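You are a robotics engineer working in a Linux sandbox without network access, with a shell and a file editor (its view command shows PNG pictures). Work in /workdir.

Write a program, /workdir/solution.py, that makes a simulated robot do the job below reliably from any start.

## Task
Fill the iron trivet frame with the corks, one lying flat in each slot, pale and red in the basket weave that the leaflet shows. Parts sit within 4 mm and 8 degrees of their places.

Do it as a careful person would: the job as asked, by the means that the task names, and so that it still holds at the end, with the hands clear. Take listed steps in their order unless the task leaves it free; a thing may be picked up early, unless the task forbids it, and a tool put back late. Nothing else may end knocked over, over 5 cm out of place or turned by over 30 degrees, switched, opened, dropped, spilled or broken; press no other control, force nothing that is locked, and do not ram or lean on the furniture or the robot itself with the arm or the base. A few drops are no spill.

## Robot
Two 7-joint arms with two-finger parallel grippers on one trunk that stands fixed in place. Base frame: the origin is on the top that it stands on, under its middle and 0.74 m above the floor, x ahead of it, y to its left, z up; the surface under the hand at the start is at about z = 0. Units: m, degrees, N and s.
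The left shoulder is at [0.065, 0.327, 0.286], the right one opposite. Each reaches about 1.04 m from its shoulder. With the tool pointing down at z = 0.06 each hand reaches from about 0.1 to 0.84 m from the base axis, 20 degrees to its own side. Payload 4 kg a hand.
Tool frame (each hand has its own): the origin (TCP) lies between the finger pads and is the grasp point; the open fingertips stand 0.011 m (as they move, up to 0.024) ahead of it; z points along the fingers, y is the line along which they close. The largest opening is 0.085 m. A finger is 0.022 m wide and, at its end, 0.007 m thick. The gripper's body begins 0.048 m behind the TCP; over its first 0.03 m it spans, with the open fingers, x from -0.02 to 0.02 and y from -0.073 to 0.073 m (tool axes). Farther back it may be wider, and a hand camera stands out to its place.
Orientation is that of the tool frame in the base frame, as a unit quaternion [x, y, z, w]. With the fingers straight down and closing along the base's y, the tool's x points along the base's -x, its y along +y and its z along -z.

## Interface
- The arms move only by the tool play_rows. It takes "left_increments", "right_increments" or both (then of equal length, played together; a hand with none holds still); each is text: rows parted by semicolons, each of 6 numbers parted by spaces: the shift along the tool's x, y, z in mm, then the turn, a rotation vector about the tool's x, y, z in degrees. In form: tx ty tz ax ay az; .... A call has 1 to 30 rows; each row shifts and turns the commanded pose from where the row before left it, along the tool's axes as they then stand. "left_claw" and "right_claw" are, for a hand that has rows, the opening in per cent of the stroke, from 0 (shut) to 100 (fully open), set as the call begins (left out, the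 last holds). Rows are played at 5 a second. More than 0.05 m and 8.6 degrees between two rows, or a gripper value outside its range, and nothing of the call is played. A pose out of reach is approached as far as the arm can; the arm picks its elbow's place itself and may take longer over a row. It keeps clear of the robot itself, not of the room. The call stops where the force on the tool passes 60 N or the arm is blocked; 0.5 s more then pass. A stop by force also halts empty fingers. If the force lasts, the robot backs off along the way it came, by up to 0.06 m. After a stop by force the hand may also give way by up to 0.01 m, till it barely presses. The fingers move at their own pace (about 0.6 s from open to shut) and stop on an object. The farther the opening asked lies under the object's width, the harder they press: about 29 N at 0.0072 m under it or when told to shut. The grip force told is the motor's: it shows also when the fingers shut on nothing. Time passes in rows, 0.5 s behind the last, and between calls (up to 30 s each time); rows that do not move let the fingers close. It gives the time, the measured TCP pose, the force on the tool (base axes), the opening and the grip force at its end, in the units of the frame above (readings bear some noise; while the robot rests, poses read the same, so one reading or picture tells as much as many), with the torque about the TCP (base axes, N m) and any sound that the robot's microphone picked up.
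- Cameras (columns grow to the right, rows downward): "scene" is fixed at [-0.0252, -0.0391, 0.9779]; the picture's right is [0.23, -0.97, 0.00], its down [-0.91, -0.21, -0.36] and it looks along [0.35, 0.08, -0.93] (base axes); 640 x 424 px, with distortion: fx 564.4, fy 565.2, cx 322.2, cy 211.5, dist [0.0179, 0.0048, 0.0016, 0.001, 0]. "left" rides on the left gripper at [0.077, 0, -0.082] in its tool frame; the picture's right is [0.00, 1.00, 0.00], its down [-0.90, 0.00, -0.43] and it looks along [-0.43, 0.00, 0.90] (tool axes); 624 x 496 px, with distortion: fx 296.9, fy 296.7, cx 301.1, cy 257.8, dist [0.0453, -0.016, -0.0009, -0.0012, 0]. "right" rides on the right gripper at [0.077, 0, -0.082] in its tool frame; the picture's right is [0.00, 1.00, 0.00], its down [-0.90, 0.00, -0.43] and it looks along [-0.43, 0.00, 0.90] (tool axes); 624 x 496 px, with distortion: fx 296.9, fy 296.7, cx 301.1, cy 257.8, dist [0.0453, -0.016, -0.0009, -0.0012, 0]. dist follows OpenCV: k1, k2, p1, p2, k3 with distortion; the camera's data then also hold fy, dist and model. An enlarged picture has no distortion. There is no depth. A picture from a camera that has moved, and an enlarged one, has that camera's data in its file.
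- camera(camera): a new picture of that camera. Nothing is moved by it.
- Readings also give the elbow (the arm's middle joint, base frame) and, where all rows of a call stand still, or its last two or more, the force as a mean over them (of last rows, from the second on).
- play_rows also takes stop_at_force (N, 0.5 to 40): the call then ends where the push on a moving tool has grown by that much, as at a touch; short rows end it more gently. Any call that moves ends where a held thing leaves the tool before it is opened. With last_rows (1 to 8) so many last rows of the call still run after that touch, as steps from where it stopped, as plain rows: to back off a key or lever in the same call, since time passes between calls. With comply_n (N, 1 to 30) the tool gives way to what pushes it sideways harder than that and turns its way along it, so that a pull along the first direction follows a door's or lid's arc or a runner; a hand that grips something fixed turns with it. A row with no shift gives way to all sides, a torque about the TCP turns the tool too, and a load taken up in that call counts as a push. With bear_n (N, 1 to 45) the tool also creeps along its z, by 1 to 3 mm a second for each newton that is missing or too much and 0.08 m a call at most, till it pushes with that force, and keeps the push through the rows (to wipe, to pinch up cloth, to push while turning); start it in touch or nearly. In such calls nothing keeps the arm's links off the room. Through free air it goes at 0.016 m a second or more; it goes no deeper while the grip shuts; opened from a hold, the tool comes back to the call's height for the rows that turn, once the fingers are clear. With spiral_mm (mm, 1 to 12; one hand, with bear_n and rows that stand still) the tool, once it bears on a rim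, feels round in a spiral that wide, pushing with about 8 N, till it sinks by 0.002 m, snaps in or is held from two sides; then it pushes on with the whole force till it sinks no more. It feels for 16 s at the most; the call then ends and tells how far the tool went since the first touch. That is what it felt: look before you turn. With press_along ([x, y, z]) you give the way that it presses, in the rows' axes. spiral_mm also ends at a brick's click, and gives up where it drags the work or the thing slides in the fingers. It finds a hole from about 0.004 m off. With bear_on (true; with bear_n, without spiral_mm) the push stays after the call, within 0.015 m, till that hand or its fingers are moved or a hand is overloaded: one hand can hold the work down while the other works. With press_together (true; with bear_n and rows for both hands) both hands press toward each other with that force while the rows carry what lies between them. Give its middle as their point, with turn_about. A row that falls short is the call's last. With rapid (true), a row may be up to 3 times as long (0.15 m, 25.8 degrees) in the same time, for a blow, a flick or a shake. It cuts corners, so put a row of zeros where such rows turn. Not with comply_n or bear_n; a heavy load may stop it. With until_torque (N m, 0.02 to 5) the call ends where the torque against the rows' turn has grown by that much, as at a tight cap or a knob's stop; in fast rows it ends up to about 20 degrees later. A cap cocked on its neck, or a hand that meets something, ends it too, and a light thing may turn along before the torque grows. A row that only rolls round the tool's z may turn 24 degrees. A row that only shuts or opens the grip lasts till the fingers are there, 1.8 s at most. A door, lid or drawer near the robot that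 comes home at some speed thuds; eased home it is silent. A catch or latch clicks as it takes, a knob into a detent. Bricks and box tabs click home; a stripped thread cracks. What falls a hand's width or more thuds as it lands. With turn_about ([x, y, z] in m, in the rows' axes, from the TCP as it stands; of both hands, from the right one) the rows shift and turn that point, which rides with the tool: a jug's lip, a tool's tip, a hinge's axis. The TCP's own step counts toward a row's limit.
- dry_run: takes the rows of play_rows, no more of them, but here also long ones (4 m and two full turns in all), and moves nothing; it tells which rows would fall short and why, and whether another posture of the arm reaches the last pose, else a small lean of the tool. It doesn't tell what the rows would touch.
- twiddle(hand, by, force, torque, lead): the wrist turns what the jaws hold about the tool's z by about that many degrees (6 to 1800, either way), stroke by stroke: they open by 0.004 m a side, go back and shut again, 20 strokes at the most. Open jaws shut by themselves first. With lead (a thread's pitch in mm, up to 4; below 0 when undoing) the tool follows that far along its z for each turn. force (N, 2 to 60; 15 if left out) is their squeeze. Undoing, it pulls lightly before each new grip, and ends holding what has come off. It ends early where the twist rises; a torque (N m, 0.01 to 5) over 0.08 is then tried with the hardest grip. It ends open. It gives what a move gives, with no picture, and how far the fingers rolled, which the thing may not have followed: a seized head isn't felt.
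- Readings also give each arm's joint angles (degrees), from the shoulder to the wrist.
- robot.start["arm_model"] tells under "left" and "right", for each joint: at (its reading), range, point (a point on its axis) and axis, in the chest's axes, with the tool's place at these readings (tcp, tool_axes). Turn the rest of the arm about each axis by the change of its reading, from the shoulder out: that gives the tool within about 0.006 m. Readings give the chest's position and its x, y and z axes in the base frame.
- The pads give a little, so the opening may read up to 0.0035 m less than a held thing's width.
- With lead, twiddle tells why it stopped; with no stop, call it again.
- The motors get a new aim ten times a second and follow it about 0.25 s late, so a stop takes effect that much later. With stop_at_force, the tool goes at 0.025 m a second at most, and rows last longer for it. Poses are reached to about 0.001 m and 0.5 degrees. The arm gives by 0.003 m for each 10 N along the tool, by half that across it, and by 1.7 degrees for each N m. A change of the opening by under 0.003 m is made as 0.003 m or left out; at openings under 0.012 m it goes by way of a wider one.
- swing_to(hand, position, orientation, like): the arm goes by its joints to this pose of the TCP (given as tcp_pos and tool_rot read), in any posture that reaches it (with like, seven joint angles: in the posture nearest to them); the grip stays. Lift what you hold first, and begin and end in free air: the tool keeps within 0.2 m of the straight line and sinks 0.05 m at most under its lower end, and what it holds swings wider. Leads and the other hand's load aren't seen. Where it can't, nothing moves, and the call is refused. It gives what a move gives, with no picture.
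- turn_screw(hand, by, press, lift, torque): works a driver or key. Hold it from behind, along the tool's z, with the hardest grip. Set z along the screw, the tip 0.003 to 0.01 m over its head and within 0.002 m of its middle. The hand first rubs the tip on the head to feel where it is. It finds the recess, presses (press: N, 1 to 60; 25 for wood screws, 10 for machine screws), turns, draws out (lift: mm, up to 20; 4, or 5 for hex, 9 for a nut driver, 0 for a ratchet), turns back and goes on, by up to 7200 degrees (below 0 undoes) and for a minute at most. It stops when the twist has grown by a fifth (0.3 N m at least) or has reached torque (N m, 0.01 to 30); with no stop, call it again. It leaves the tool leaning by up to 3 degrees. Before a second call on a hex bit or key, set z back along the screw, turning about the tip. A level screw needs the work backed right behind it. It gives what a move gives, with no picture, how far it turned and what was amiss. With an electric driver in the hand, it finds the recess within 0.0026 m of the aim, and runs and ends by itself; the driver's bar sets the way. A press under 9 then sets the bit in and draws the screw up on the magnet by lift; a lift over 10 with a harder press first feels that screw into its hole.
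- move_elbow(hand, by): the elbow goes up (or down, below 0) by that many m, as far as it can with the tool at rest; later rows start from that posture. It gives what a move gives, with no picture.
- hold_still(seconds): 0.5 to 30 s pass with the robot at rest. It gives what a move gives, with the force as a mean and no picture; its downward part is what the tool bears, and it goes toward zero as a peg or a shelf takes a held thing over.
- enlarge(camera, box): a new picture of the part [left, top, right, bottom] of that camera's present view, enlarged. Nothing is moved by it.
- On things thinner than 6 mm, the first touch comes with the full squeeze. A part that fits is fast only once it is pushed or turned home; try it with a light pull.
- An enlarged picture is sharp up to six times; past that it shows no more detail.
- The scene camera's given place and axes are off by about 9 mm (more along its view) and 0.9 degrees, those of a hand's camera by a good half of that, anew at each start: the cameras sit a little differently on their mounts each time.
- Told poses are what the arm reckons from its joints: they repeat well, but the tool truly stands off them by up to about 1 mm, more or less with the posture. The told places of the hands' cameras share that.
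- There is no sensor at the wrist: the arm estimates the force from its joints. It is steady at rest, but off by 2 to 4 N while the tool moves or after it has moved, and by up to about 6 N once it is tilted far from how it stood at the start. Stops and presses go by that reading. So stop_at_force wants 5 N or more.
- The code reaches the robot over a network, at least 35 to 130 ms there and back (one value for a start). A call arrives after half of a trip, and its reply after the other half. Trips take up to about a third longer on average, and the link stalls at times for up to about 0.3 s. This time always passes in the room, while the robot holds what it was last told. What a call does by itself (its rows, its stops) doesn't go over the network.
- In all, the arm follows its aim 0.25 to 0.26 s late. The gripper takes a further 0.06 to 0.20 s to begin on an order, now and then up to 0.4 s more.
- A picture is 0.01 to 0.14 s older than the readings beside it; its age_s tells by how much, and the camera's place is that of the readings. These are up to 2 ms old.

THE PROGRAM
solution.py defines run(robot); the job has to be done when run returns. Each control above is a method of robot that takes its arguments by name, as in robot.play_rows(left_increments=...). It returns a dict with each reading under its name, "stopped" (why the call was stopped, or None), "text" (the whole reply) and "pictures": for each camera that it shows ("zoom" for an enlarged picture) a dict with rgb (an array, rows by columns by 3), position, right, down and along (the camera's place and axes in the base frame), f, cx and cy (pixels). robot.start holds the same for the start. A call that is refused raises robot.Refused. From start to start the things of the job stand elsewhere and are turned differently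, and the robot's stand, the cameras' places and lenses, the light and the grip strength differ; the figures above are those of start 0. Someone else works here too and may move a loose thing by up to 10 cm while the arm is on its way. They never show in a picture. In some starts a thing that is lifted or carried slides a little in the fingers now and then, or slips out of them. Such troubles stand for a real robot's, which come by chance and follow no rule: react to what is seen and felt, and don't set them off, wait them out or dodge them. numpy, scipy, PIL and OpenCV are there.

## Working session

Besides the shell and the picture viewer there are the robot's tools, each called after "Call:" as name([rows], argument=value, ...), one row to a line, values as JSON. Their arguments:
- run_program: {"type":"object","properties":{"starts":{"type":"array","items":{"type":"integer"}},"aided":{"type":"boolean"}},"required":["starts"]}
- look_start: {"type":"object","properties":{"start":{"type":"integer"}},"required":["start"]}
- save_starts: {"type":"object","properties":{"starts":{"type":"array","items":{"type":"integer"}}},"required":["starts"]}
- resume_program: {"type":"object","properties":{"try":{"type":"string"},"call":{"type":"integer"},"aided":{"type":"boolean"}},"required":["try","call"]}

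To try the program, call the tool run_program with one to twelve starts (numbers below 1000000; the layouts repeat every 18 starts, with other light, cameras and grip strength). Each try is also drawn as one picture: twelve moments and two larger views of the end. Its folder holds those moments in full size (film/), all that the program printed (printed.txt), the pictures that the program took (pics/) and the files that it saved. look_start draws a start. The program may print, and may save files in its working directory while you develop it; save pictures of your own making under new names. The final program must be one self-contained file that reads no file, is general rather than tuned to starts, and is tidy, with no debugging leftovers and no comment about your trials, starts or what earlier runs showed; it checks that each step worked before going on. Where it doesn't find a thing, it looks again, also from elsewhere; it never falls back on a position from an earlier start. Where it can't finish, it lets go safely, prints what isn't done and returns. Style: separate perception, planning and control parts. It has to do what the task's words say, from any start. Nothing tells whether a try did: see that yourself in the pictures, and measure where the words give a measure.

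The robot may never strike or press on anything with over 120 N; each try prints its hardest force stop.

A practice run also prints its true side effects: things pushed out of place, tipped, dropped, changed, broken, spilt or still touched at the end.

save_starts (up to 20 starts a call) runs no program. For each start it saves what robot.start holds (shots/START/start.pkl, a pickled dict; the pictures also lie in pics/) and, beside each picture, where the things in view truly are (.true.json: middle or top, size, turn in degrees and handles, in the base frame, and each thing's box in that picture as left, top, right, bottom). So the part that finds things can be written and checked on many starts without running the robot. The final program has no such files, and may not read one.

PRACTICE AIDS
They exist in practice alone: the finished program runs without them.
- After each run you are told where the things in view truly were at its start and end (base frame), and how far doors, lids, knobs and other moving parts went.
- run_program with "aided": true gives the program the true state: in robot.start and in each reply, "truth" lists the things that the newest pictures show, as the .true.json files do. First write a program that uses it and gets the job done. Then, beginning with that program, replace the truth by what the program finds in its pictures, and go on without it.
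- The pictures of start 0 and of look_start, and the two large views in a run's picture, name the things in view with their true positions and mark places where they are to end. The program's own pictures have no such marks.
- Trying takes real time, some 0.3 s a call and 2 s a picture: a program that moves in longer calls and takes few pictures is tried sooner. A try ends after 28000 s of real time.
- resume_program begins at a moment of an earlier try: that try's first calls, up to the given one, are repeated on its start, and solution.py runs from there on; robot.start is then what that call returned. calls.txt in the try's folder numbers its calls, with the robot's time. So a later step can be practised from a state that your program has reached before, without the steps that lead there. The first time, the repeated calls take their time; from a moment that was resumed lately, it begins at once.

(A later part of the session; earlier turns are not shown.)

View /workdir/my/rights.png

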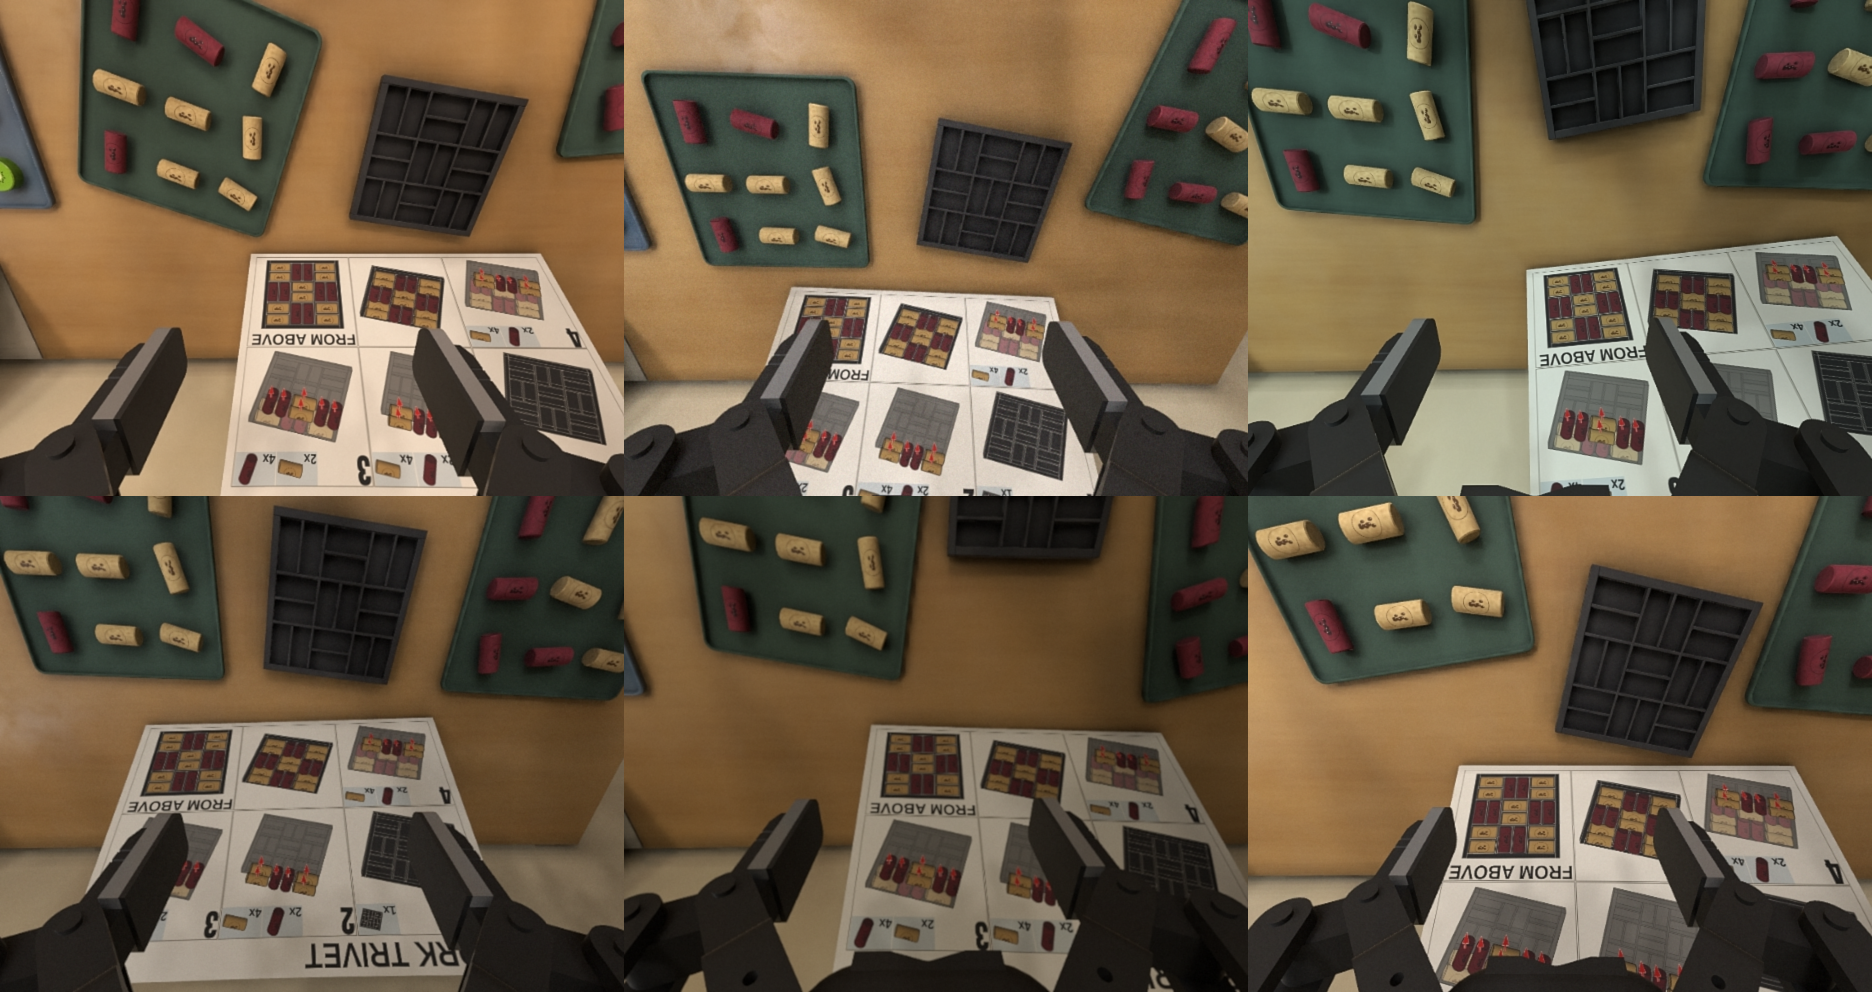

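```bash
cd /workdir; python3 -c "
import pickle, json, numpy as np
from scipy.spatial.transform import Rotation as R
np.set_printoptions(precision=3,suppress=True)
for i in range(18):
    s=pickle.load(open(f'shots/{i}/start.pkl','rb'))
    out=[]
    for h in ['left','right']:
        p=s['pictures'][h]; Rt=R.from_quat(s[h+'_tool_rot']).as_matrix()
        out+=[Rt.T@(p['position']-np.array(s[h+'_tcp_pos'])),Rt.T@p['along'],Rt.T@p['right']]
    print(i,*out, s['arm_model']['left']['point'][0], s['arm_model']['right']['point'][0])
"
cat > solution.py <<'EOF'
import time, pickle
import numpy as np
from scipy.spatial.transform import Rotation as Rot
from PIL import Image

def pose(r,h):
    return np.array(r[h+'_tcp_pos']), Rot.from_quat(r[h+'_tool_rot']).as_matrix()
def rows(p0,R0,p1,R1,step=0.04,ang=8):
    rv=Rot.from_matrix(R0.T@R1).as_rotvec()
    n=int(max(1,np.ceil(np.linalg.norm(p1-p0)/step),np.ceil(np.degrees(np.linalg.norm(rv))/ang)))
    out=[];R=R0
    for i in range(n):
        t=R.T@(p1-p0)/n*1000
        out.append(' '.join('%.3f'%v for v in (*t,*np.degrees(rv/n))))
        R=R@Rot.from_rotvec(rv/n).as_matrix()
    return ';'.join(out)
def down(yaw,lean=0):
    return Rot.from_euler('z',yaw,degrees=True).as_matrix()@np.diag([-1.,1,-1])@Rot.from_euler('y',lean,degrees=True).as_matrix()
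def run(robot):
    r=robot.start
    def go(h,p,R,**k):
        nonlocal r
        t=time.time()
        r=robot.play_rows(**{h+'_increments':rows(*pose(r,h),np.array(p),R)},**k)
        print('--- go',time.time()-t,list(r['pictures'].keys())); print(r['text'])
    def shot(name,cam,box=None):
        t=time.time()
        q=robot.camera(camera=cam) if box is None else robot.enlarge(camera=cam,box=box)
        print('--- shot',time.time()-t,{k:{a:(b if a!='rgb' else b.shape) for a,b in v.items()} for k,v in q['pictures'].items()}); print(q['text'])
        pickle.dump({k:v for k,v in q.items()},open(name+'.pkl','wb'))
    shot('a','right')
    shot('leaf','right',[200,230,420,460])
    go('right',[0.30,0.046,0.16],down(0,25))
    shot('b','right')
    shot('bz','right',[150,100,450,400])
    go('right',[0.30,0.046,0.10],down(0,0))
    shot('c','right')
    go('right',[0.30,-0.2,0.10],down(0,0))
    shot('d','right')
    shot('dz','right',[200,100,400,300])
    for tgt in ([0.195,-0.236,0.03],[0.203,-0.312,0.03]):
        for lean in (0,-20,20,-35,35):
            t=time.time()
            q=robot.dry_run(right_increments=rows(*pose(r,'right'),np.array(tgt),down(0,lean)))
            print(tgt,lean,time.time()-t,{k:v for k,v in q.items()})
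EOF
```

```text
0 [ 0.077  0.    -0.082] [-0.429 -0.     0.903] [0.001 1.    0.001] [ 0.076  0.    -0.082] [-0.43   0.001  0.903] [0.002 1.    0.   ] [0.06, 0.33, -0.1283] [0.06, -0.33, -0.1283]
1 [ 0.077 -0.001 -0.082] [-0.43   0.001  0.903] [-0.001  1.    -0.001] [ 0.077 -0.    -0.082] [-0.43  -0.001  0.903] [-0.     1.     0.001] [0.06, 0.33, -0.1283] [0.06, -0.33, -0.1283]
2 [ 0.077 -0.    -0.082] [-0.429  0.001  0.903] [ 0.001  1.    -0.   ] [ 0.077 -0.001 -0.082] [-0.43   0.002  0.903] [ 0.     1.    -0.001] [0.06, 0.33, -0.1283] [0.06, -0.33, -0.1283]
3 [ 0.077  0.    -0.082] [-0.429  0.001  0.903] [0.002 1.    0.   ] [ 0.077  0.001 -0.082] [-0.43   0.001  0.903] [ 0.001  1.    -0.001] [0.06, 0.33, -0.1283] [0.06, -0.33, -0.1283]
4 [ 0.077 -0.001 -0.082] [-0.43   0.     0.903] [-0.  1. -0.] [ 0.077 -0.001 -0.082] [-0.43   0.001  0.903] [-0.     1.    -0.001] [0.06, 0.33, -0.1283] [0.06, -0.33, -0.1283]
5 [ 0.077  0.    -0.082] [-0.432  0.001  0.902] [-0.     1.    -0.002] [ 0.077 -0.    -0.082] [-0.431  0.001  0.902] [ 0.     1.    -0.001] [0.06, 0.33, -0.1283] [0.06, -0.33, -0.1283]
6 [ 0.077  0.    -0.082] [-0.431 -0.001  0.903] [-0.     1.     0.001] [ 0.077  0.    -0.082] [-0.43  -0.     0.903] [0.001 1.    0.   ] [0.06, 0.33, -0.1283] [0.06, -0.33, -0.1283]
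7 [ 0.077  0.    -0.082] [-0.431 -0.     0.903] [-0.  1. -0.] [ 0.077  0.    -0.082] [-0.43   0.002  0.903] [ 0.001  1.    -0.001] [0.06, 0.33, -0.1283] [0.06, -0.33, -0.1283]
8 [ 0.076 -0.    -0.082] [-0.429  0.     0.903] [-0.     1.    -0.001] [ 0.077  0.    -0.082] [-0.431  0.     0.903] [-0.001  1.    -0.001] [0.06, 0.33, -0.1283] [0.06, -0.33, -0.1283]
9 [ 0.077 -0.    -0.082] [-0.43   0.001  0.903] [-0.001  1.    -0.001] [ 0.077 -0.001 -0.082] [-0.43   0.001  0.903] [-0.002  1.    -0.001] [0.06, 0.33, -0.1283] [0.06, -0.33, -0.1283]
10 [ 0.077 -0.    -0.082] [-0.429  0.002  0.903] [ 0.001  1.    -0.001] [ 0.076 -0.    -0.082] [-0.429  0.001  0.903] [-0.     1.    -0.001] [0.06, 0.33, -0.1283] [0.06, -0.33, -0.1283]
11 [ 0.077  0.    -0.082] [-0.429 -0.001  0.903] [0.    1.    0.001] [ 0.077  0.    -0.082] [-0.429 -0.001  0.903] [0.001 1.    0.001] [0.06, 0.33, -0.1283] [0.06, -0.33, -0.1283]
12 [ 0.077 -0.    -0.082] [-0.431  0.001  0.902] [-0.     1.    -0.001] [ 0.077  0.    -0.082] [-0.43  -0.     0.903] [-0.001  1.    -0.   ] [0.06, 0.33, -0.1283] [0.06, -0.33, -0.1283]
13 [ 0.076  0.001 -0.082] [-0.43   0.     0.903] [-0.002  1.    -0.001] [ 0.077  0.001 -0.082] [-0.431  0.     0.902] [-0.002  1.    -0.001] [0.06, 0.33, -0.1283] [0.06, -0.33, -0.1283]
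14 [ 0.077 -0.001 -0.082] [-0.43   0.     0.903] [ 0.  1. -0.] [ 0.077 -0.    -0.082] [-0.43   0.001  0.903] [ 0.     1.    -0.001] [0.06, 0.33, -0.1283] [0.06, -0.33, -0.1283]
15 [ 0.078 -0.    -0.082] [-0.432  0.     0.902] [-0.  1. -0.] [ 0.078 -0.    -0.082] [-0.43   0.     0.903] [0.001 1.    0.001] [0.06, 0.33, -0.1283] [0.06, -0.33, -0.1283]
16 [ 0.077  0.    -0.082] [-0.431  0.001  0.902] [ 0.     1.    -0.001] [ 0.077  0.    -0.083] [-0.431  0.002  0.902] [ 0.002  1.    -0.001] [0.06, 0.33, -0.1283] [0.06, -0.33, -0.1283]
17 [ 0.077 -0.    -0.082] [-0.431  0.001  0.902] [ 0.     1.    -0.001] [ 0.077  0.    -0.082] [-0.432  0.001  0.902] [ 0.     1.    -0.001] [0.06, 0.33, -0.1283] [0.06, -0.33, -0.1283]
```

Call:
run_program(starts=[0], aided=true)

```text
start 0: the program ran to its end; ended at 6 s after 20 calls; force stops 0; side effects: none; picture: runs/003_start0/film.png
truly, at the start (base frame, m): iron trivet frame middle [0.283, 0.046, 0.01], turned 90.0 degrees; pale cork middle [0.189, 0.289, 0.016], turned 87.0 degrees; pale cork middle [0.338, -0.221, 0.016], turned 5.0 degrees; wine-dyed cork middle [0.193, 0.213, 0.016], turned 93.0 degrees; wine-dyed cork middle [0.337, 0.221, 0.016], turned 108.0 degrees; pale cork middle [0.256, 0.369, 0.016], turned 102.0 degrees; pale cork middle [0.258, -0.153, 0.016], turned 111.0 degrees; wine-dyed cork middle [0.184, 0.365, 0.016], turned 85.0 degrees; wine-dyed cork middle [0.265, 0.217, 0.016], turned 7.0 degrees; pale cork middle [0.261, 0.293, 0.016], turned -10.0 degrees; pale cork middle [0.275, -0.304, 0.016], turned 7.0 degrees; wine-dyed cork middle [0.203, -0.312, 0.016], turned 95.0 degrees; wine-dyed cork middle [0.346, -0.296, 0.016], turned 100.0 degrees; pale cork middle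 [0.267, -0.228, 0.016], turned 7.0 degrees; pale cork middle [0.328, 0.373, 0.016], turned -4.0 degrees; wine-dyed cork middle [0.195, -0.236, 0.016], turned -8.0 degrees
truly, at the end (base frame, m): iron trivet frame middle [0.283, 0.046, 0.01], turned 90.0 degrees; pale cork middle [0.189, 0.289, 0.016], turned 87.0 degrees; pale cork middle [0.338, -0.221, 0.016], turned 5.0 degrees; wine-dyed cork middle [0.193, 0.213, 0.016], turned 93.0 degrees; wine-dyed cork middle [0.337, 0.221, 0.016], turned 108.0 degrees; pale cork middle [0.256, 0.369, 0.016], turned 102.0 degrees; pale cork middle [0.258, -0.153, 0.016], turned 111.0 degrees; wine-dyed cork middle [0.184, 0.365, 0.016], turned 85.0 degrees; wine-dyed cork middle [0.265, 0.217, 0.016], turned 7.0 degrees; pale cork middle [0.261, 0.293, 0.016], turned -10.0 degrees; pale cork middle [0.275, -0.304, 0.016], turned 7.0 degrees; wine-dyed cork middle [0.203, -0.312, 0.016], turned 95.0 degrees; wine-dyed cork middle [0.346, -0.296, 0.016], turned 100.0 degrees; pale cork middle [0.267, -0.228, 0.016], turned 7.0 degrees; pale cork middle [0.328, 0.373, 0.016], turned -4.0 degrees; wine-dyed cork middle [0.195, -0.236, 0.016], turned -8.0 degrees
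3, 0.029]}], 'pictures': {}}
[0.203, -0.312, 0.03] 35 0.06115150451660156 {'stopped': None, 'text': 'every row is in reach', 'every row is in reach': '', 'truth': [{'name': 'iron trivet frame', 'centre': [0.283, 0.046, 0.01], 'size': [0.168, 0.168, 0.019], 'yaw': 90.0, 'tilt': 0, 'foot_top_z': [0.0, 0.019]}, {'name': 'pale cork', 'centre': [0.189, 0.289, 0.016], 'size': [0.022, 0.022, 0.046], 'yaw': 87.0, 'tilt': 90, 'foot_top_z': [0.003, 0.029]}, {'name': 'pale cork', 'centre': [0.338, -0.221, 0.016], 'size': [0.022, 0.022, 0.046], 'yaw': 5.0, 'tilt': 90, 'foot_top_z': [0.003, 0.029]}, {'name': 'wine-dyed cork', 'centre': [0.193, 0.213, 0.016], 'size': [0.022, 0.022, 0.046], 'yaw': 93.0, 'tilt': 90, 'foot_top_z': [0.003, 0.029]}, {'name': 'wine-dyed cork', 'centre': [0.337, 0.221, 0.016], 'size': [0.022, 0.022, 0.046], 'yaw': 108.0, 'tilt': 90, 'foot_top_z': [0.003, 0.029]}, {'name': 'pale cork', 'centre': [0.256, 0.369, 0.016], 'size': [0.022, 0.022, 0.046], 'yaw': 102.0, 'tilt': 90, 'foot_top_z': [0.003, 0.029]}, {'name': 'pale cork', 'centre': [0.258, -0.153, 0.016], 'size': [0.022, 0.022, 0.046], 'yaw': 111.0, 'tilt': 90, 'foot_top_z': [0.003, 0.029]}, {'name': 'wine-dyed cork', 'centre': [0.184, 0.365, 0.016], 'size': [0.022, 0.022, 0.046], 'yaw': 85.0, 'tilt': 90, 'foot_top_z': [0.003, 0.029]}, {'name': 'wine-dyed cork', 'centre': [0.265, 0.217, 0.016], 'size': [0.022, 0.022, 0.046], 'yaw': 7.0, 'tilt': 90, 'foot_top_z': [0.003, 0.029]}, {'name': 'pale cork', 'centre': [0.261, 0.293, 0.016], 'size': [0.022, 0.022, 0.046], 'yaw': -10.0, 'tilt': 90, 'foot_top_z': [0.003, 0.029]}, {'name': 'pale cork', 'centre': [0.275, -0.304, 0.016], 'size': [0.022, 0.022, 0.046], 'yaw': 7.0, 'tilt': 90, 'foot_top_z': [0.003, 0.029]}, {'name': 'wine-dyed cork', 'centre': [0.203, -0.312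, 0.016], 'size': [0.022, 0.022, 0.046], 'yaw': 95.0, 'tilt': 90, 'foot_top_z': [0.003, 0.029]}, {'name': 'wine-dyed cork', 'centre': [0.346, -0.296, 0.016], 'size': [0.022, 0.022, 0.046], 'yaw': 100.0, 'tilt': 90, 'foot_top_z': [0.003, 0.029]}, {'name': 'pale cork', 'centre': [0.267, -0.228, 0.016], 'size': [0.022, 0.022, 0.046], 'yaw': 7.0, 'tilt': 90, 'foot_top_z': [0.003, 0.029]}, {'name': 'pale cork', 'centre': [0.328, 0.373, 0.016], 'size': [0.022, 0.022, 0.046], 'yaw': -4.0, 'tilt': 90, 'foot_top_z': [0.003, 0.029]}, {'name': 'wine-dyed cork', 'centre': [0.195, -0.236, 0.016], 'size': [0.022, 0.022, 0.046], 'yaw': -8.0, 'tilt': 90, 'foot_top_z': [0.003, 0.029]}], 'pictures': {}}
```

```bash
cd /workdir; ls -R runs/003_start0; cut -c1-260 runs/003_start0/printed.txt | grep -v '^left_\|^chest' | head -90; cat runs/003_start0/calls.txt | cut -c1-150
```

```text
runs/003_start0:
a.pkl
b.pkl
bz.pkl
c.pkl
calls.txt
d.pkl
dz.pkl
film
film.png
leaf.pkl
pics
printed.txt
solution.py

runs/003_start0/film:
00_0s.png
01_0s.png
02_0s.png
03_5s.png
04_5s.png
05_5s.png
06_5s.png
07_5s.png
08_5s.png
09_6s.png
10_6s.png
11_6s.png

runs/003_start0/pics:
000_left.json
000_left.png
000_right.json
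000_right.png
000_scene.json
000_scene.png
001_right.json
001_right.png
002_zoom.json
002_zoom.png
004_right.json
004_right.png
005_zoom.json
005_zoom.png
007_right.json
007_right.png
010_right.json
010_right.png
011_zoom.json
011_zoom.png
--- shot 0.5943331718444824 {'right': {'position': array([ 0.2994, -0.0177,  0.3959]), 'right': array([-1.2e-03,  1.0e+00, -2.0e-04]), 'down': array([0.9029, 0.0012, 0.4299]), 'along': array([ 4.299e-01,  3.000e-04, -9.029e-01]), 'f': 296.9, 'cx': 301.1, 'cy':
taken
--- shot 0.4370894432067871 {'zoom': {'position': array([ 0.2994, -0.0178,  0.3959]), 'right': array([-1.1e-03,  1.0e+00, -3.0e-04]), 'down': array([0.9029, 0.0011, 0.4299]), 'along': array([ 4.299e-01,  3.000e-04, -9.029e-01]), 'f': 649.3, 'cx': 292.4, 'cy': 
2.19 times; it has an f, cx and cy of its own
--- go 0.454575777053833 []
clock: 1.7
right_tcp_pos: [0.3001, 0.0466, 0.1599]
right_tool_rot: [-0.002, 0.976, -0.002, -0.216]
right_contact_force: [-1.6, -0.9, 1.0]
right_wrist_torque: [0.09, -0.4, 0.1]
right_width: 0.0851
right_gripper_force: 0.0
right_joint angles: [40.2, 39.7, -8.7, 83.6, -13.0, 74.8, 137.8]
right_elbow: [0.268, -0.1611, 0.61]
right joints allow a turn about the tool's z of: [350.0, -100.0]
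--- shot 0.5464117527008057 {'right': {'position': array([0.2652, 0.0466, 0.2669]), 'right': array([-0.005 ,  1.    , -0.0032]), 'down': array([1.    , 0.0051, 0.0068]), 'along': array([ 0.0069, -0.0031, -1.    ]), 'f': 296.9, 'cx': 301.1, 'cy': 257.8, 'fy': 2
taken
--- shot 0.4728963375091553 {'zoom': {'position': array([0.2651, 0.0464, 0.2667]), 'right': array([-0.0051,  1.    , -0.0031]), 'down': array([1.    , 0.0051, 0.0067]), 'along': array([ 0.0067, -0.003 , -1.    ]), 'f': 496.4, 'cx': 313.2, 'cy': 260.6, 'age_s':
1.67 times; it has an f, cx and cy of its own
--- go 0.37982845306396484 []
clock: 3.2
right_tcp_pos: [0.2998, 0.0456, 0.0998]
right_tool_rot: [0.003, 1.0, 0.002, -0.002]
right_contact_force: [-1.5, 0.3, -1.6]
right_wrist_torque: [-0.12, -0.24, 0.01]
right_width: 0.0851
right_gripper_force: 0.1
right_joint angles: [56.2, 33.1, -1.3, 103.6, 0.7, 43.2, 121.8]
right_elbow: [0.192, -0.1419, 0.6379]
right joints allow a turn about the tool's z of: [360.0, -110.0]
--- shot 0.5906105041503906 {'right': {'position': array([0.2232, 0.0461, 0.1822]), 'right': array([0.0041, 1.    , 0.0032]), 'down': array([ 0.904 , -0.0051,  0.4276]), 'along': array([ 0.4277,  0.001 , -0.904 ]), 'f': 296.9, 'cx': 301.1, 'cy': 257.8, 'fy': 2
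taken
--- go 0.5449836254119873 []
clock: 5.2
right_tcp_pos: [0.3005, -0.2, 0.1005]
right_tool_rot: [-0.003, 1.0, 0.002, 0.0]
right_contact_force: [-1.2, 1.6, -0.6]
right_wrist_torque: [-0.18, -0.16, 0.11]
right_width: 0.0851
right_gripper_force: 0.2
right_joint angles: [27.1, 17.3, -1.1, 134.7, 0.4, 27.9, 151.8]
right_elbow: [0.174, -0.2781, 0.6882]
right joints allow a turn about the tool's z of: [360.0, -120.0]
--- shot 0.7281980514526367 {'right': {'position': array([ 0.2235, -0.2005,  0.1825]), 'right': array([-0.0061,  1.    ,  0.0011]), 'down': array([0.9029, 0.005 , 0.4298]), 'along': array([ 0.4298,  0.0037, -0.9029]), 'f': 296.9, 'cx': 301.1, 'cy': 257.8, 'fy'
taken
--- shot 0.43253087997436523 {'zoom': {'position': array([ 0.2234, -0.2006,  0.1825]), 'right': array([-0.0061,  1.    ,  0.    ]), 'down': array([0.903 , 0.0055, 0.4296]), 'along': array([ 0.4296,  0.0027, -0.903 ]), 'f': 744.4, 'cx': 314.4, 'cy': 390.8, 'age
2.51 times; it has an f, cx and cy of its own
[0.195, -0.236, 0.03] 0 0.10682296752929688 {'stopped': None, 'text': 'right hand would fall short: row 2, 3, 4 (row 2: joint 4 at its end (1 is at the shoulder); short by 0.007 m and 0.0 degrees; no clear posture reaches the last pose from here; it does with 
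[0.195, -0.236, 0.03] -20 0.10473346710205078 {'stopped': None, 'text': 'right hand would fall short: row 2, 3, 4 (row 2: joint 4 at its end (1 is at the shoulder); short by 0.032 m and 5.0 degrees; no clear posture reaches the last pose from here; it does wit
[0.195, -0.236, 0.03] 20 0.06191825866699219 {'stopped': None, 'text': 'every row is in reach', 'every row is in reach': '', 'truth': [{'name': 'iron trivet frame', 'centre': [0.283, 0.046, 0.01], 'size': [0.168, 0.168, 0.019], 'yaw': 90.0, 'tilt': 0, 'foot_to
[0.195, -0.236, 0.03] -35 0.10626769065856934 {'stopped': None, 'text': 'right hand would fall short: row 2, 3, 4, 5 (row 2: joint 4 at its end (1 is at the shoulder); short by 0.027 m and 7.0 degrees; no clear posture reaches the last pose from here; it does 
[0.195, -0.236, 0.03] 35 0.06321310997009277 {'stopped': None, 'text': 'every row is in reach', 'every row is in reach': '', 'truth': [{'name': 'iron trivet frame', 'centre': [0.283, 0.046, 0.01], 'size': [0.168, 0.168, 0.019], 'yaw': 90.0, 'tilt': 0, 'foot_to
[0.203, -0.312, 0.03] 0 0.11661338806152344 {'stopped': None, 'text': 'right hand would fall short: row 2, 3, 4, 5 (row 2: joint 4 at its end (1 is at the shoulder); short by 0.003 m and 0.0 degrees; no clear posture reaches the last pose from here; it does wi
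[0.203, -0.312, 0.03] -20 0.11851716041564941 {'stopped': None, 'text': 'right hand would fall short: row 2, 3, 4, 5 (row 2: joint 4 at its end (1 is at the shoulder); short by 0.028 m and 3.0 degrees; no clear posture reaches the last pose from here)', 'right
[0.203, -0.312, 0.03] 20 0.06485700607299805 {'stopped': None, 'text': 'every row is in reach', 'every row is in reach': '', 'truth': [{'name': 'iron trivet frame', 'centre': [0.283, 0.046, 0.01], 'size': [0.168, 0.168, 0.019], 'yaw': 90.0, 'tilt': 0, 'foot_to
[0.203, -0.312, 0.03] -35 0.12306761741638184 {'stopped': None, 'text': 'right hand would fall short: row 1, 2, 3, 4, 5 (row 1: joint 4 at its end (1 is at the shoulder); short by 0.003 m and 1.0 degrees; no clear posture reaches the last pose from here)', 'ri
[0.203, -0.312, 0.03] 35 0.06115150451660156 {'stopped': None, 'text': 'every row is in reach', 'every row is in reach': '', 'truth': [{'name': 'iron trivet frame', 'centre': [0.283, 0.046, 0.01], 'size': [0.168, 0.168, 0.019], 'yaw': 90.0, 'tilt': 0, 'foot_to
1 0.1 s camera
2 0.1 s enlarge
3 1.7 s play_rows
4 1.7 s camera
5 1.8 s enlarge
6 3.2 s play_rows
7 3.3 s camera
8 5.2 s play_rows
9 5.3 s camera
10 5.4 s enlarge
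11 5.4 s dry_run
12 5.5 s dry_run
13 5.5 s dry_run
14 5.6 s dry_run
15 5.6 s dry_run
16 5.7 s dry_run
17 5.8 s dry_run
18 5.8 s dry_run
19 5.9 s dry_run
20 5.9 s dry_run
```

```bash
cd /workdir; python3 -c "
import numpy as np
from PIL import Image
d='runs/003_start0/pics/'
ims=[Image.open(d+n+'.png').convert('RGB') for n in ['002_zoom','005_zoom','007_right','011_zoom']]
print([i.size for i in ims])
W=Image.new('RGB',(1248,992))
for k,i in enumerate(ims):
    if k in (1,2): i=i.point(lambda v:int(255*(v/255)**0.6))
    W.paste(i,(624*(k%2),496*(k//2)))
W.save('my/t.png')
"; grep -o "'text': '[^']*'" runs/003_start0/printed.txt | head -4
```

```text
[(624, 497), (624, 497), (624, 496), (624, 497)]
'text': 'right hand would fall short: row 2, 3, 4 (row 2: joint 4 at its end (1 is at the shoulder); short by 0.007 m and 0.0 degrees; no clear posture reaches the last pose from here; it does with the tool turned by [-11.0, 11.0, 0.0] degrees about the base axes)'
'text': 'right hand would fall short: row 2, 3, 4 (row 2: joint 4 at its end (1 is at the shoulder); short by 0.032 m and 5.0 degrees; no clear posture reaches the last pose from here; it does with the tool turned by [-28.0, 0.0, -10.0] degrees about the base axes)'
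'text': 'every row is in reach'
'text': 'right hand would fall short: row 2, 3, 4, 5 (row 2: joint 4 at its end (1 is at the shoulder); short by 0.027 m and 7.0 degrees; no clear posture reaches the last pose from here; it does with the tool turned by [-25.0, 0.0, -17.0] degrees about the base axes)'
```

View /workdir/my/t.png

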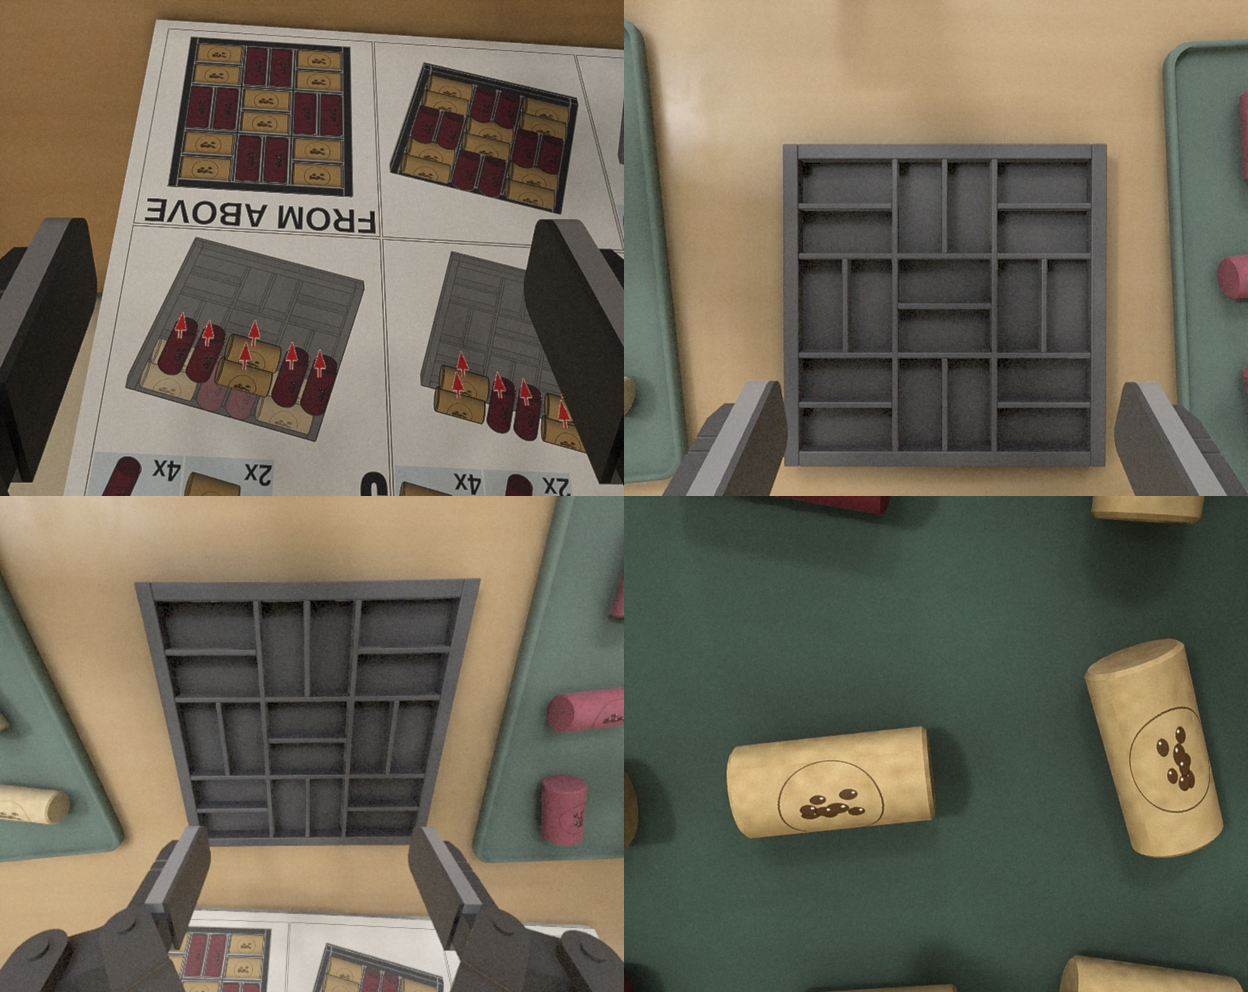

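```bash
cd /workdir; python3 -c "
import pickle, json, numpy as np
from scipy.spatial.transform import Rotation as R
np.set_printoptions(precision=4,suppress=True)
for i in (0,3):
  s=pickle.load(open(f'shots/{i}/start.pkl','rb'))
  for h in ['left','right']:
    m=s['arm_model'][h]
    P=np.array(m['point']+[m['tcp']]);A=np.array(m['axis']);T=np.array(m['tool_axes']).T
    for j in range(6,-1,-1):
        Rm=R.from_rotvec(-np.radians(m['at'][j])*A[j]).as_matrix()
        P[j+1:]=(P[j+1:]-P[j])@Rm.T+P[j];A[j+1:]=A[j+1:]@Rm.T;T=Rm@T
    print(h);print(np.c_[P[:7],A]);print(P[7]);print(T)
  break
"; python3 -c "
from PIL import Image
im=Image.open('/workdir/runs/003_start0/film.png');print(im.size)
print(Image.open('/workdir/runs/003_start0/film/11_6s.png').size)"
```

```text
left
[[ 0.06    0.33   -0.1283  0.      0.     -1.    ]
 [ 0.06    0.3354  0.      0.0001  1.      0.    ]
 [ 0.06    0.3417  0.2104 -0.0001 -0.      1.    ]
 [ 0.06    0.3353  0.4207  0.0001  0.9999  0.    ]
 [ 0.06    0.329   0.6291 -0.     -0.      1.    ]
 [ 0.06    0.3288  0.7351  0.      1.     -0.    ]
 [ 0.0601  0.3286  0.9025  0.0001 -0.      1.    ]]
[0.0602 0.3287 1.0446]
[[-1.      0.      0.0001]
 [-0.     -1.     -0.    ]
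 [ 0.0001 -0.      1.    ]]
right
[[ 0.06   -0.33   -0.1283  0.      0.      1.    ]
 [ 0.06   -0.3354  0.      0.0001  1.      0.    ]
 [ 0.06   -0.3418  0.2104 -0.0001  0.     -1.    ]
 [ 0.06   -0.3353  0.4208 -0.0001  1.      0.    ]
 [ 0.0601 -0.329   0.6293 -0.0001  0.     -1.    ]
 [ 0.0601 -0.3288  0.7352 -0.0001  1.     -0.    ]
 [ 0.0601 -0.3287  0.9026 -0.0002 -0.     -1.    ]]
[ 0.0601 -0.3287  1.0447]
[[-1.      0.0001  0.0002]
 [-0.0001 -1.      0.    ]
 [ 0.0002  0.      1.    ]]
(1280, 1000)
(640, 400)
```

View /workdir/runs/003_start0/film.png

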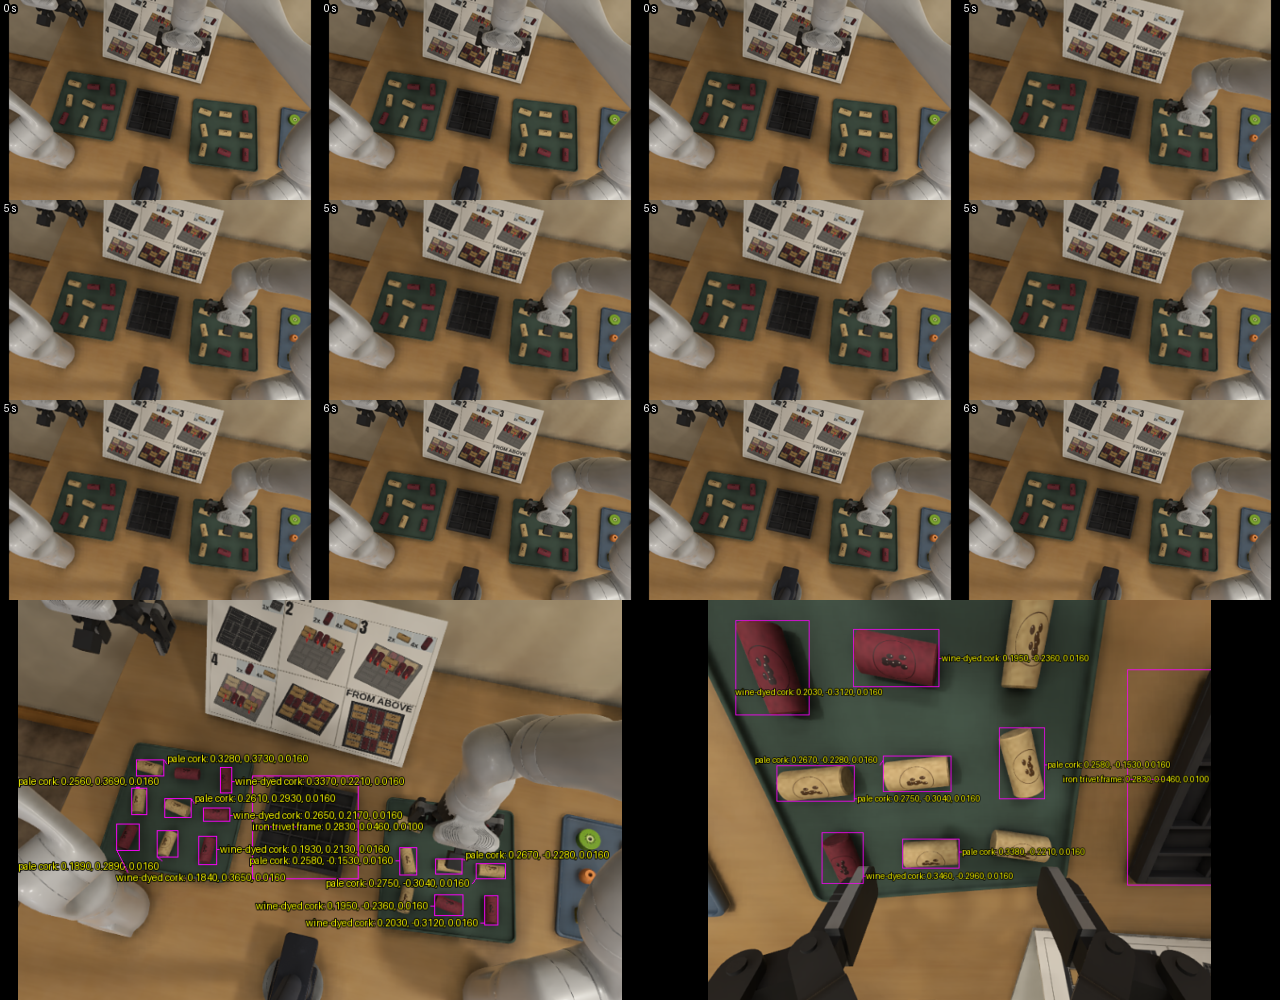

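```bash
cd /workdir; mkdir -p dev; cat > dev/base.py <<'EOF'
import time, pickle
import numpy as np, cv2
from scipy.spatial.transform import Rotation as Rot

UP=np.array([0,0,1.])
def rot_z(d): return Rot.from_euler('z',d,degrees=True).as_matrix()
def rot_y(d): return Rot.from_euler('y',d,degrees=True).as_matrix()
def wrap(a,period=360.): return (a+period/2)%period-period/2
def tool_axes(yaw,lean=0): return rot_z(yaw)@np.diag([-1.,1,-1])@rot_y(lean)
L1,L2,L3=0.4208,0.3143,0.3095
LIM=np.array([175,126,175,145,175,117,175.])
def postures(hand,p,R,swivels=np.arange(-60,61,10)):
    sg=1 if hand=='left' else -1
    S=np.array([0.06,0.33*sg,0.2858])
    W=p-L3*R[:,2]; d=np.linalg.norm(W-S); u=(W-S)/d
    if not abs(L1-L2)<d<L1+L2: return []
    a=(L1*L1-L2*L2+d*d)/(2*d); h=np.sqrt(L1*L1-a*a)
    n=UP-u*u[2]; n/=np.linalg.norm(n); m=np.cross(u,n)
    out=[]
    for s in np.radians(swivels):
        E=S+a*u+h*(np.cos(s)*n+np.sin(s)*m)
        z3=(E-S)/L1; z5=(W-E)/L2; y=np.cross(z3,z5); y/=np.linalg.norm(y)
        q4=np.degrees(np.arccos(z3@z5))
        A=np.c_[np.cross(y,z3),y,z3]; B=np.c_[np.cross(y,z5),y,z5]
        e=Rot.from_matrix(A).as_euler('ZYZ',degrees=True)
        w=Rot.from_matrix(B.T@R@rot_z(180)).as_euler('ZYZ',degrees=True)
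        for f1 in (0,1):
            for f2 in (0,1):
                e1=e if not f1 else np.array([e[0]+180,-e[1],e[2]+180])
                w1=w if not f2 else np.array([w[0]+180,-w[1],w[2]+180])
                q=wrap(np.array([-sg*e1[0],e1[1],sg*e1[2],q4,sg*w1[0],w1[1],sg*w1[2]]))
                out.append((np.degrees(s),f1,f2,q,E))
    return out
def best_posture(hand,p,R):
    best=None
    for s,f1,f2,q,E in postures(hand,p,R):
        mg=LIM-np.abs(q)
        if mg[3]<1 or np.delete(mg,3).min()<8: continue
        c=abs(s)/30+3*f1+3*f2+np.maximum(0,30-np.delete(mg,3)).sum()/15
        if best is None or c<best[0]: best=(c,q)
    return best
class Arm:
    def __init__(s,robot,hand):
        s.robot,s.hand=robot,hand; s.r=robot.start; s.cmd=s.pose()
    def get(s,k): return s.r[s.hand+'_'+k]
    def pose(s): return np.array(s.get('tcp_pos')),Rot.from_quat(s.get('tool_rot')).as_matrix()
    def rows(s,way,step=0.04,ang=8):
        p0,R0=s.cmd; out=[]
        for p1,R1 in way:
            rv=Rot.from_matrix(R0.T@R1).as_rotvec()
            n=int(max(1,np.ceil(np.linalg.norm(p1-p0)/step),np.ceil(np.degrees(np.linalg.norm(rv))/ang)))
            R=R0
            for i in range(n):
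                out.append(' '.join('%.3f'%v for v in (*(R.T@(p1-p0)/n*1000),*np.degrees(rv/n))))
                R=R@Rot.from_rotvec(rv/n).as_matrix()
            p0,R0=p1,R1
        return out
    def go(s,*way,claw=None,step=0.04,**k):
        rows=s.rows(way,step)
        if claw is not None: k[s.hand+'_claw']=claw
        for i in range(0,len(rows),30):
            s.r=s.robot.play_rows(**{s.hand+'_increments':';'.join(rows[i:i+30])},**k)
        s.cmd=way[-1]
        s.report('go')
        if s.r['stopped']: s.cmd=s.pose()
    def report(s,tag):
        p,R=s.pose()
        print(tag,s.hand,'t',s.r['clock'],'err mm',np.round((p-s.cmd[0])*1e3,1),'deg',np.round(Rot.from_matrix(R@s.cmd[1].T).as_rotvec(degrees=True),2),'q',s.get('joint angles'),'F',s.get('contact_force'),'w',s.get('width'),s.get('gripper_force'),s.r['stopped'])
    def swing(s,p,R):
        b=best_posture(s.hand,p,R)
        if b is None: print('no posture',p); return False
        try:
            s.r=s.robot.swing_to(hand=s.hand,position=[float(v) for v in p],orientation=[float(v) for v in Rot.from_matrix(R).as_quat()],like=[float(v) for v in b[1]])
        except s.robot.Refused as e:
            print('refused',e); return False
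        s.cmd=(p,R); print('   want',np.round(b[1])); s.report('swing'); return True
    def shot(s,box=None):
        q=s.robot.camera(camera=s.hand) if box is None else s.robot.enlarge(camera=s.hand,box=box)
        pic=dict(list(q['pictures'].values())[0]); pic['tool']=s.pose(); pic['hand']=s.hand; pic['width']=s.get('width'); pic['truth']=q.get('truth'); pic['cmd']=s.cmd
        return pic
CAM=np.array([0.077,0,-0.082])
def look_pose(target,yaw,lean,dist):
    R=tool_axes(yaw,lean); along=R@np.array([-0.43,0,0.903])
    return np.array(target)-dist*along-R@CAM,R
EOF
cat > dev/exp1.py <<'EOF'
def run(robot):
    fr=[t for t in robot.start['truth'] if 'frame' in t['name']][0]
    c=np.array(fr['centre']); pics=[]
    L,Rr=Arm(robot,'left'),Arm(robot,'right')
    L.swing(np.array([0.30,0.50,0.33]),tool_axes(90,0))
    for A,sg in ((Rr,-1),(L,1)):
        for yaw,lean,dist,off in ((0,25,0.25,0.03),(0,5,0.21,0.03),(45*sg,10,0.22,0.02),(90*sg,25,0.22,0.03),(90*sg,0,0.22,0.03),(135*sg,20,0.28,0.03),(60*sg,25,0.40,0.0)):
            p,R=look_pose(c-rot_z(yaw)@np.array([-off,0,0]),yaw,lean,dist)
            if A.swing(p,R):
                A.go((p,R))
                pics.append(A.shot())
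                if lean<6:
                    pics.append(A.shot([150,60,450,300]))
        A.swing(np.array([0.30,0.50*sg,0.33]),tool_axes(90*sg,0))
    pickle.dump(pics,open('pics.pkl','wb'))
EOF
cat dev/base.py dev/exp1.py > solution.py
```

```text
(no output)
```

Call:
run_program(starts=[8], aided=true)

```text
start 8: the program ran to its end; ended at 85 s after 49 calls; force stops 0; side effects: none; picture: runs/004_start8/film.png
truly, at the start (base frame, m): iron trivet frame middle [0.3, 0.055, 0.01], turned -8.0 degrees; pale cork middle [0.218, 0.34, 0.016], turned 79.0 degrees; pale cork middle [0.333, -0.214, 0.016], turned -3.0 degrees; wine-dyed cork middle [0.212, 0.264, 0.016], turned 86.0 degrees; wine-dyed cork middle [0.356, 0.254, 0.016], turned 101.0 degrees; pale cork middle [0.295, 0.411, 0.016], turned 95.0 degrees; pale cork middle [0.264, -0.136, 0.016], turned 103.0 degrees; wine-dyed cork middle [0.223, 0.416, 0.016], turned 77.0 degrees; wine-dyed cork middle [0.284, 0.259, 0.016], turned -1.0 degrees; pale cork middle [0.289, 0.335, 0.016], turned -18.0 degrees; pale cork middle [0.259, -0.288, 0.016], turned -1.0 degrees; wine-dyed cork middle [0.187, -0.286, 0.016], turned 87.0 degrees; wine-dyed cork middle [0.331, -0.29, 0.016], turned 92.0 degrees; pale cork middle [0.261, -0.212, 0.016], turned -1.0 degrees; pale cork middle [0.367, 0.406, 0.016], turned -12.0 degrees; wine-dyed cork middle [0.189, -0.21, 0.016], turned -16.0 degrees
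truly, at the end (base frame, m): iron trivet frame middle [0.3, 0.055, 0.01], turned -8.0 degrees; pale cork middle [0.218, 0.34, 0.016], turned 79.0 degrees; pale cork middle [0.333, -0.214, 0.016], turned -3.0 degrees; wine-dyed cork middle [0.212, 0.264, 0.016], turned 86.0 degrees; wine-dyed cork middle [0.356, 0.254, 0.016], turned 101.0 degrees; pale cork middle [0.295, 0.411, 0.016], turned 95.0 degrees; pale cork middle [0.264, -0.136, 0.016], turned 103.0 degrees; wine-dyed cork middle [0.223, 0.416, 0.016], turned 77.0 degrees; wine-dyed cork middle [0.284, 0.259, 0.016], turned -1.0 degrees; pale cork middle [0.289, 0.335, 0.016], turned -18.0 degrees; pale cork middle [0.259, -0.288, 0.016], turned -1.0 degrees; wine-dyed cork middle [0.187, -0.286, 0.016], turned 87.0 degrees; wine-dyed cork middle [0.331, -0.29, 0.016], turned 92.0 degrees; pale cork middle [0.261, -0.212, 0.016], turned -1.0 degrees; pale cork middle [0.367, 0.406, 0.016], turned -12.0 degrees; wine-dyed cork middle [0.189, -0.21, 0.016], turned -16.0 degrees
 -0.09] q [22.5, 39.2, -16.1, 87.5, -4.8, 74.6, 145.3] F [-1.9, 0.9, -0.5] w 0.0853 0.0 None
go left t 47.5 err mm [0.1 0.  0.2] deg [-0.11 -0.04  0.02] q [22.5, 39.2, -16.1, 87.5, -4.8, 74.6, 145.3] F [-1.8, 1.0, -0.5] w 0.0853 0.1 None
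   want [ 43.  27.   0. 111.  -5.  46. 140.]
swing left t 49.8 err mm [-0.1 -0.5 -0.2] deg [ 0.23  0.04 -0.01] q [40.8, 27.3, -3.2, 110.7, -2.6, 45.8, 138.2] F [-0.2, 1.5, -0.4] w 0.0853 0.1 None
go left t 50.6 err mm [ 0.1 -0.6 -0.1] deg [ 0.23  0.04 -0.01] q [40.8, 27.3, -3.2, 110.7, -2.6, 45.8, 138.2] F [-0.2, 1.5, -0.4] w 0.0853 0.1 None
   want [ 37.  23.   0. 117. -15.  43. 109.]
swing left t 52.9 err mm [-0.1  0.7  0.2] deg [-0.03  0.17 -0.02] q [36.4, 23.1, -0.1, 116.6, -14.8, 42.8, 109.6] F [-1.8, 0.5, 0.2] w 0.0853 0.0 None
go left t 53.7 err mm [-0.1  0.6 -0. ] deg [-0.04  0.16 -0.17] q [36.4, 23.2, -0.1, 116.6, -14.8, 42.8, 109.7] F [-1.8, 0.6, 0.2] w 0.0853 0.0 None
   want [ 19.  17.   0. 138. -57.  28. 123.]
swing left t 56.6 err mm [-0.3  0.  -0.3] deg [0.17 0.18 0.04] q [18.0, 16.8, -0.4, 138.3, -56.5, 28.6, 122.7] F [-0.3, 1.2, -0.4] w 0.0853 0.0 None
go left t 57.4 err mm [-0.2 -0.2 -0.3] deg [ 0.09  0.22 -0.13] q [18.1, 16.8, -0.4, 138.2, -56.4, 28.6, 122.7] F [-0.3, 1.4, -0.3] w 0.0853 0.0 None
   want [ 48.  21.   0. 119.   0.  40.  42.]
swing left t 62.2 err mm [-0.2  0.3 -0.2] deg [-0.16  0.    0.16] q [48.8, 21.3, 2.0, 118.9, -1.3, 39.6, 44.0] F [-1.1, 0.1, -0.1] w 0.0853 0.0 None
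go left t 63.0 err mm [-0.2  0.4 -0.3] deg [-0.16  0.    0.16] q [48.8, 21.3, 2.0, 118.9, -1.4, 39.6, 44.0] F [-1.0, 0.1, 0.0] w 0.0853 0.0 None
   want [-37.   7. -95. 137.  27.  26. -35.]
swing left t 68.1 err mm [-0.  -0.1 -0.4] deg [ 0.33 -0.1  -0.32] q [-25.4, 11.6, -84.6, 135.6, 35.4, 28.0, -41.2] F [-0.6, 0.9, 1.0] w 0.0853 0.1 None
go left t 68.8 err mm [-0.  -0.1 -0.4] deg [ 0.33 -0.1  -0.32] q [-25.3, 11.6, -84.6, 135.6, 35.4, 28.0, -41.1] F [-0.7, 1.0, 1.0] w 0.0853 0.1 None
   want [ 23.   8.   0. 104. -26.  73. 106.]
swing left t 77.0 err mm [-0.   0.4 -0.1] deg [ 0.14 -0.09  0.22] q [21.2, 7.7, -1.6, 104.5, -25.6, 72.7, 105.8] F [-0.9, 0.6, -0.1] w 0.0853 0.1 None
go left t 77.8 err mm [ 0.1  0.3 -0.1] deg [ 0.14 -0.09  0.22] q [21.1, 7.7, -1.6, 104.5, -25.6, 72.7, 105.8] F [-0.9, 0.6, 0.0] w 0.0853 0.0 None
   want [-137.    7. -109.  104.    7.   78.  116.]
swing left t 84.8 err mm [0.2 0.5 0. ] deg [ 0.08 -0.24 -0.16] q [-120.4, 10.9, -95.4, 102.6, 11.1, 78.5, 112.9] F [-0.4, 1.3, -0.2] w 0.0853 0.0 None
```

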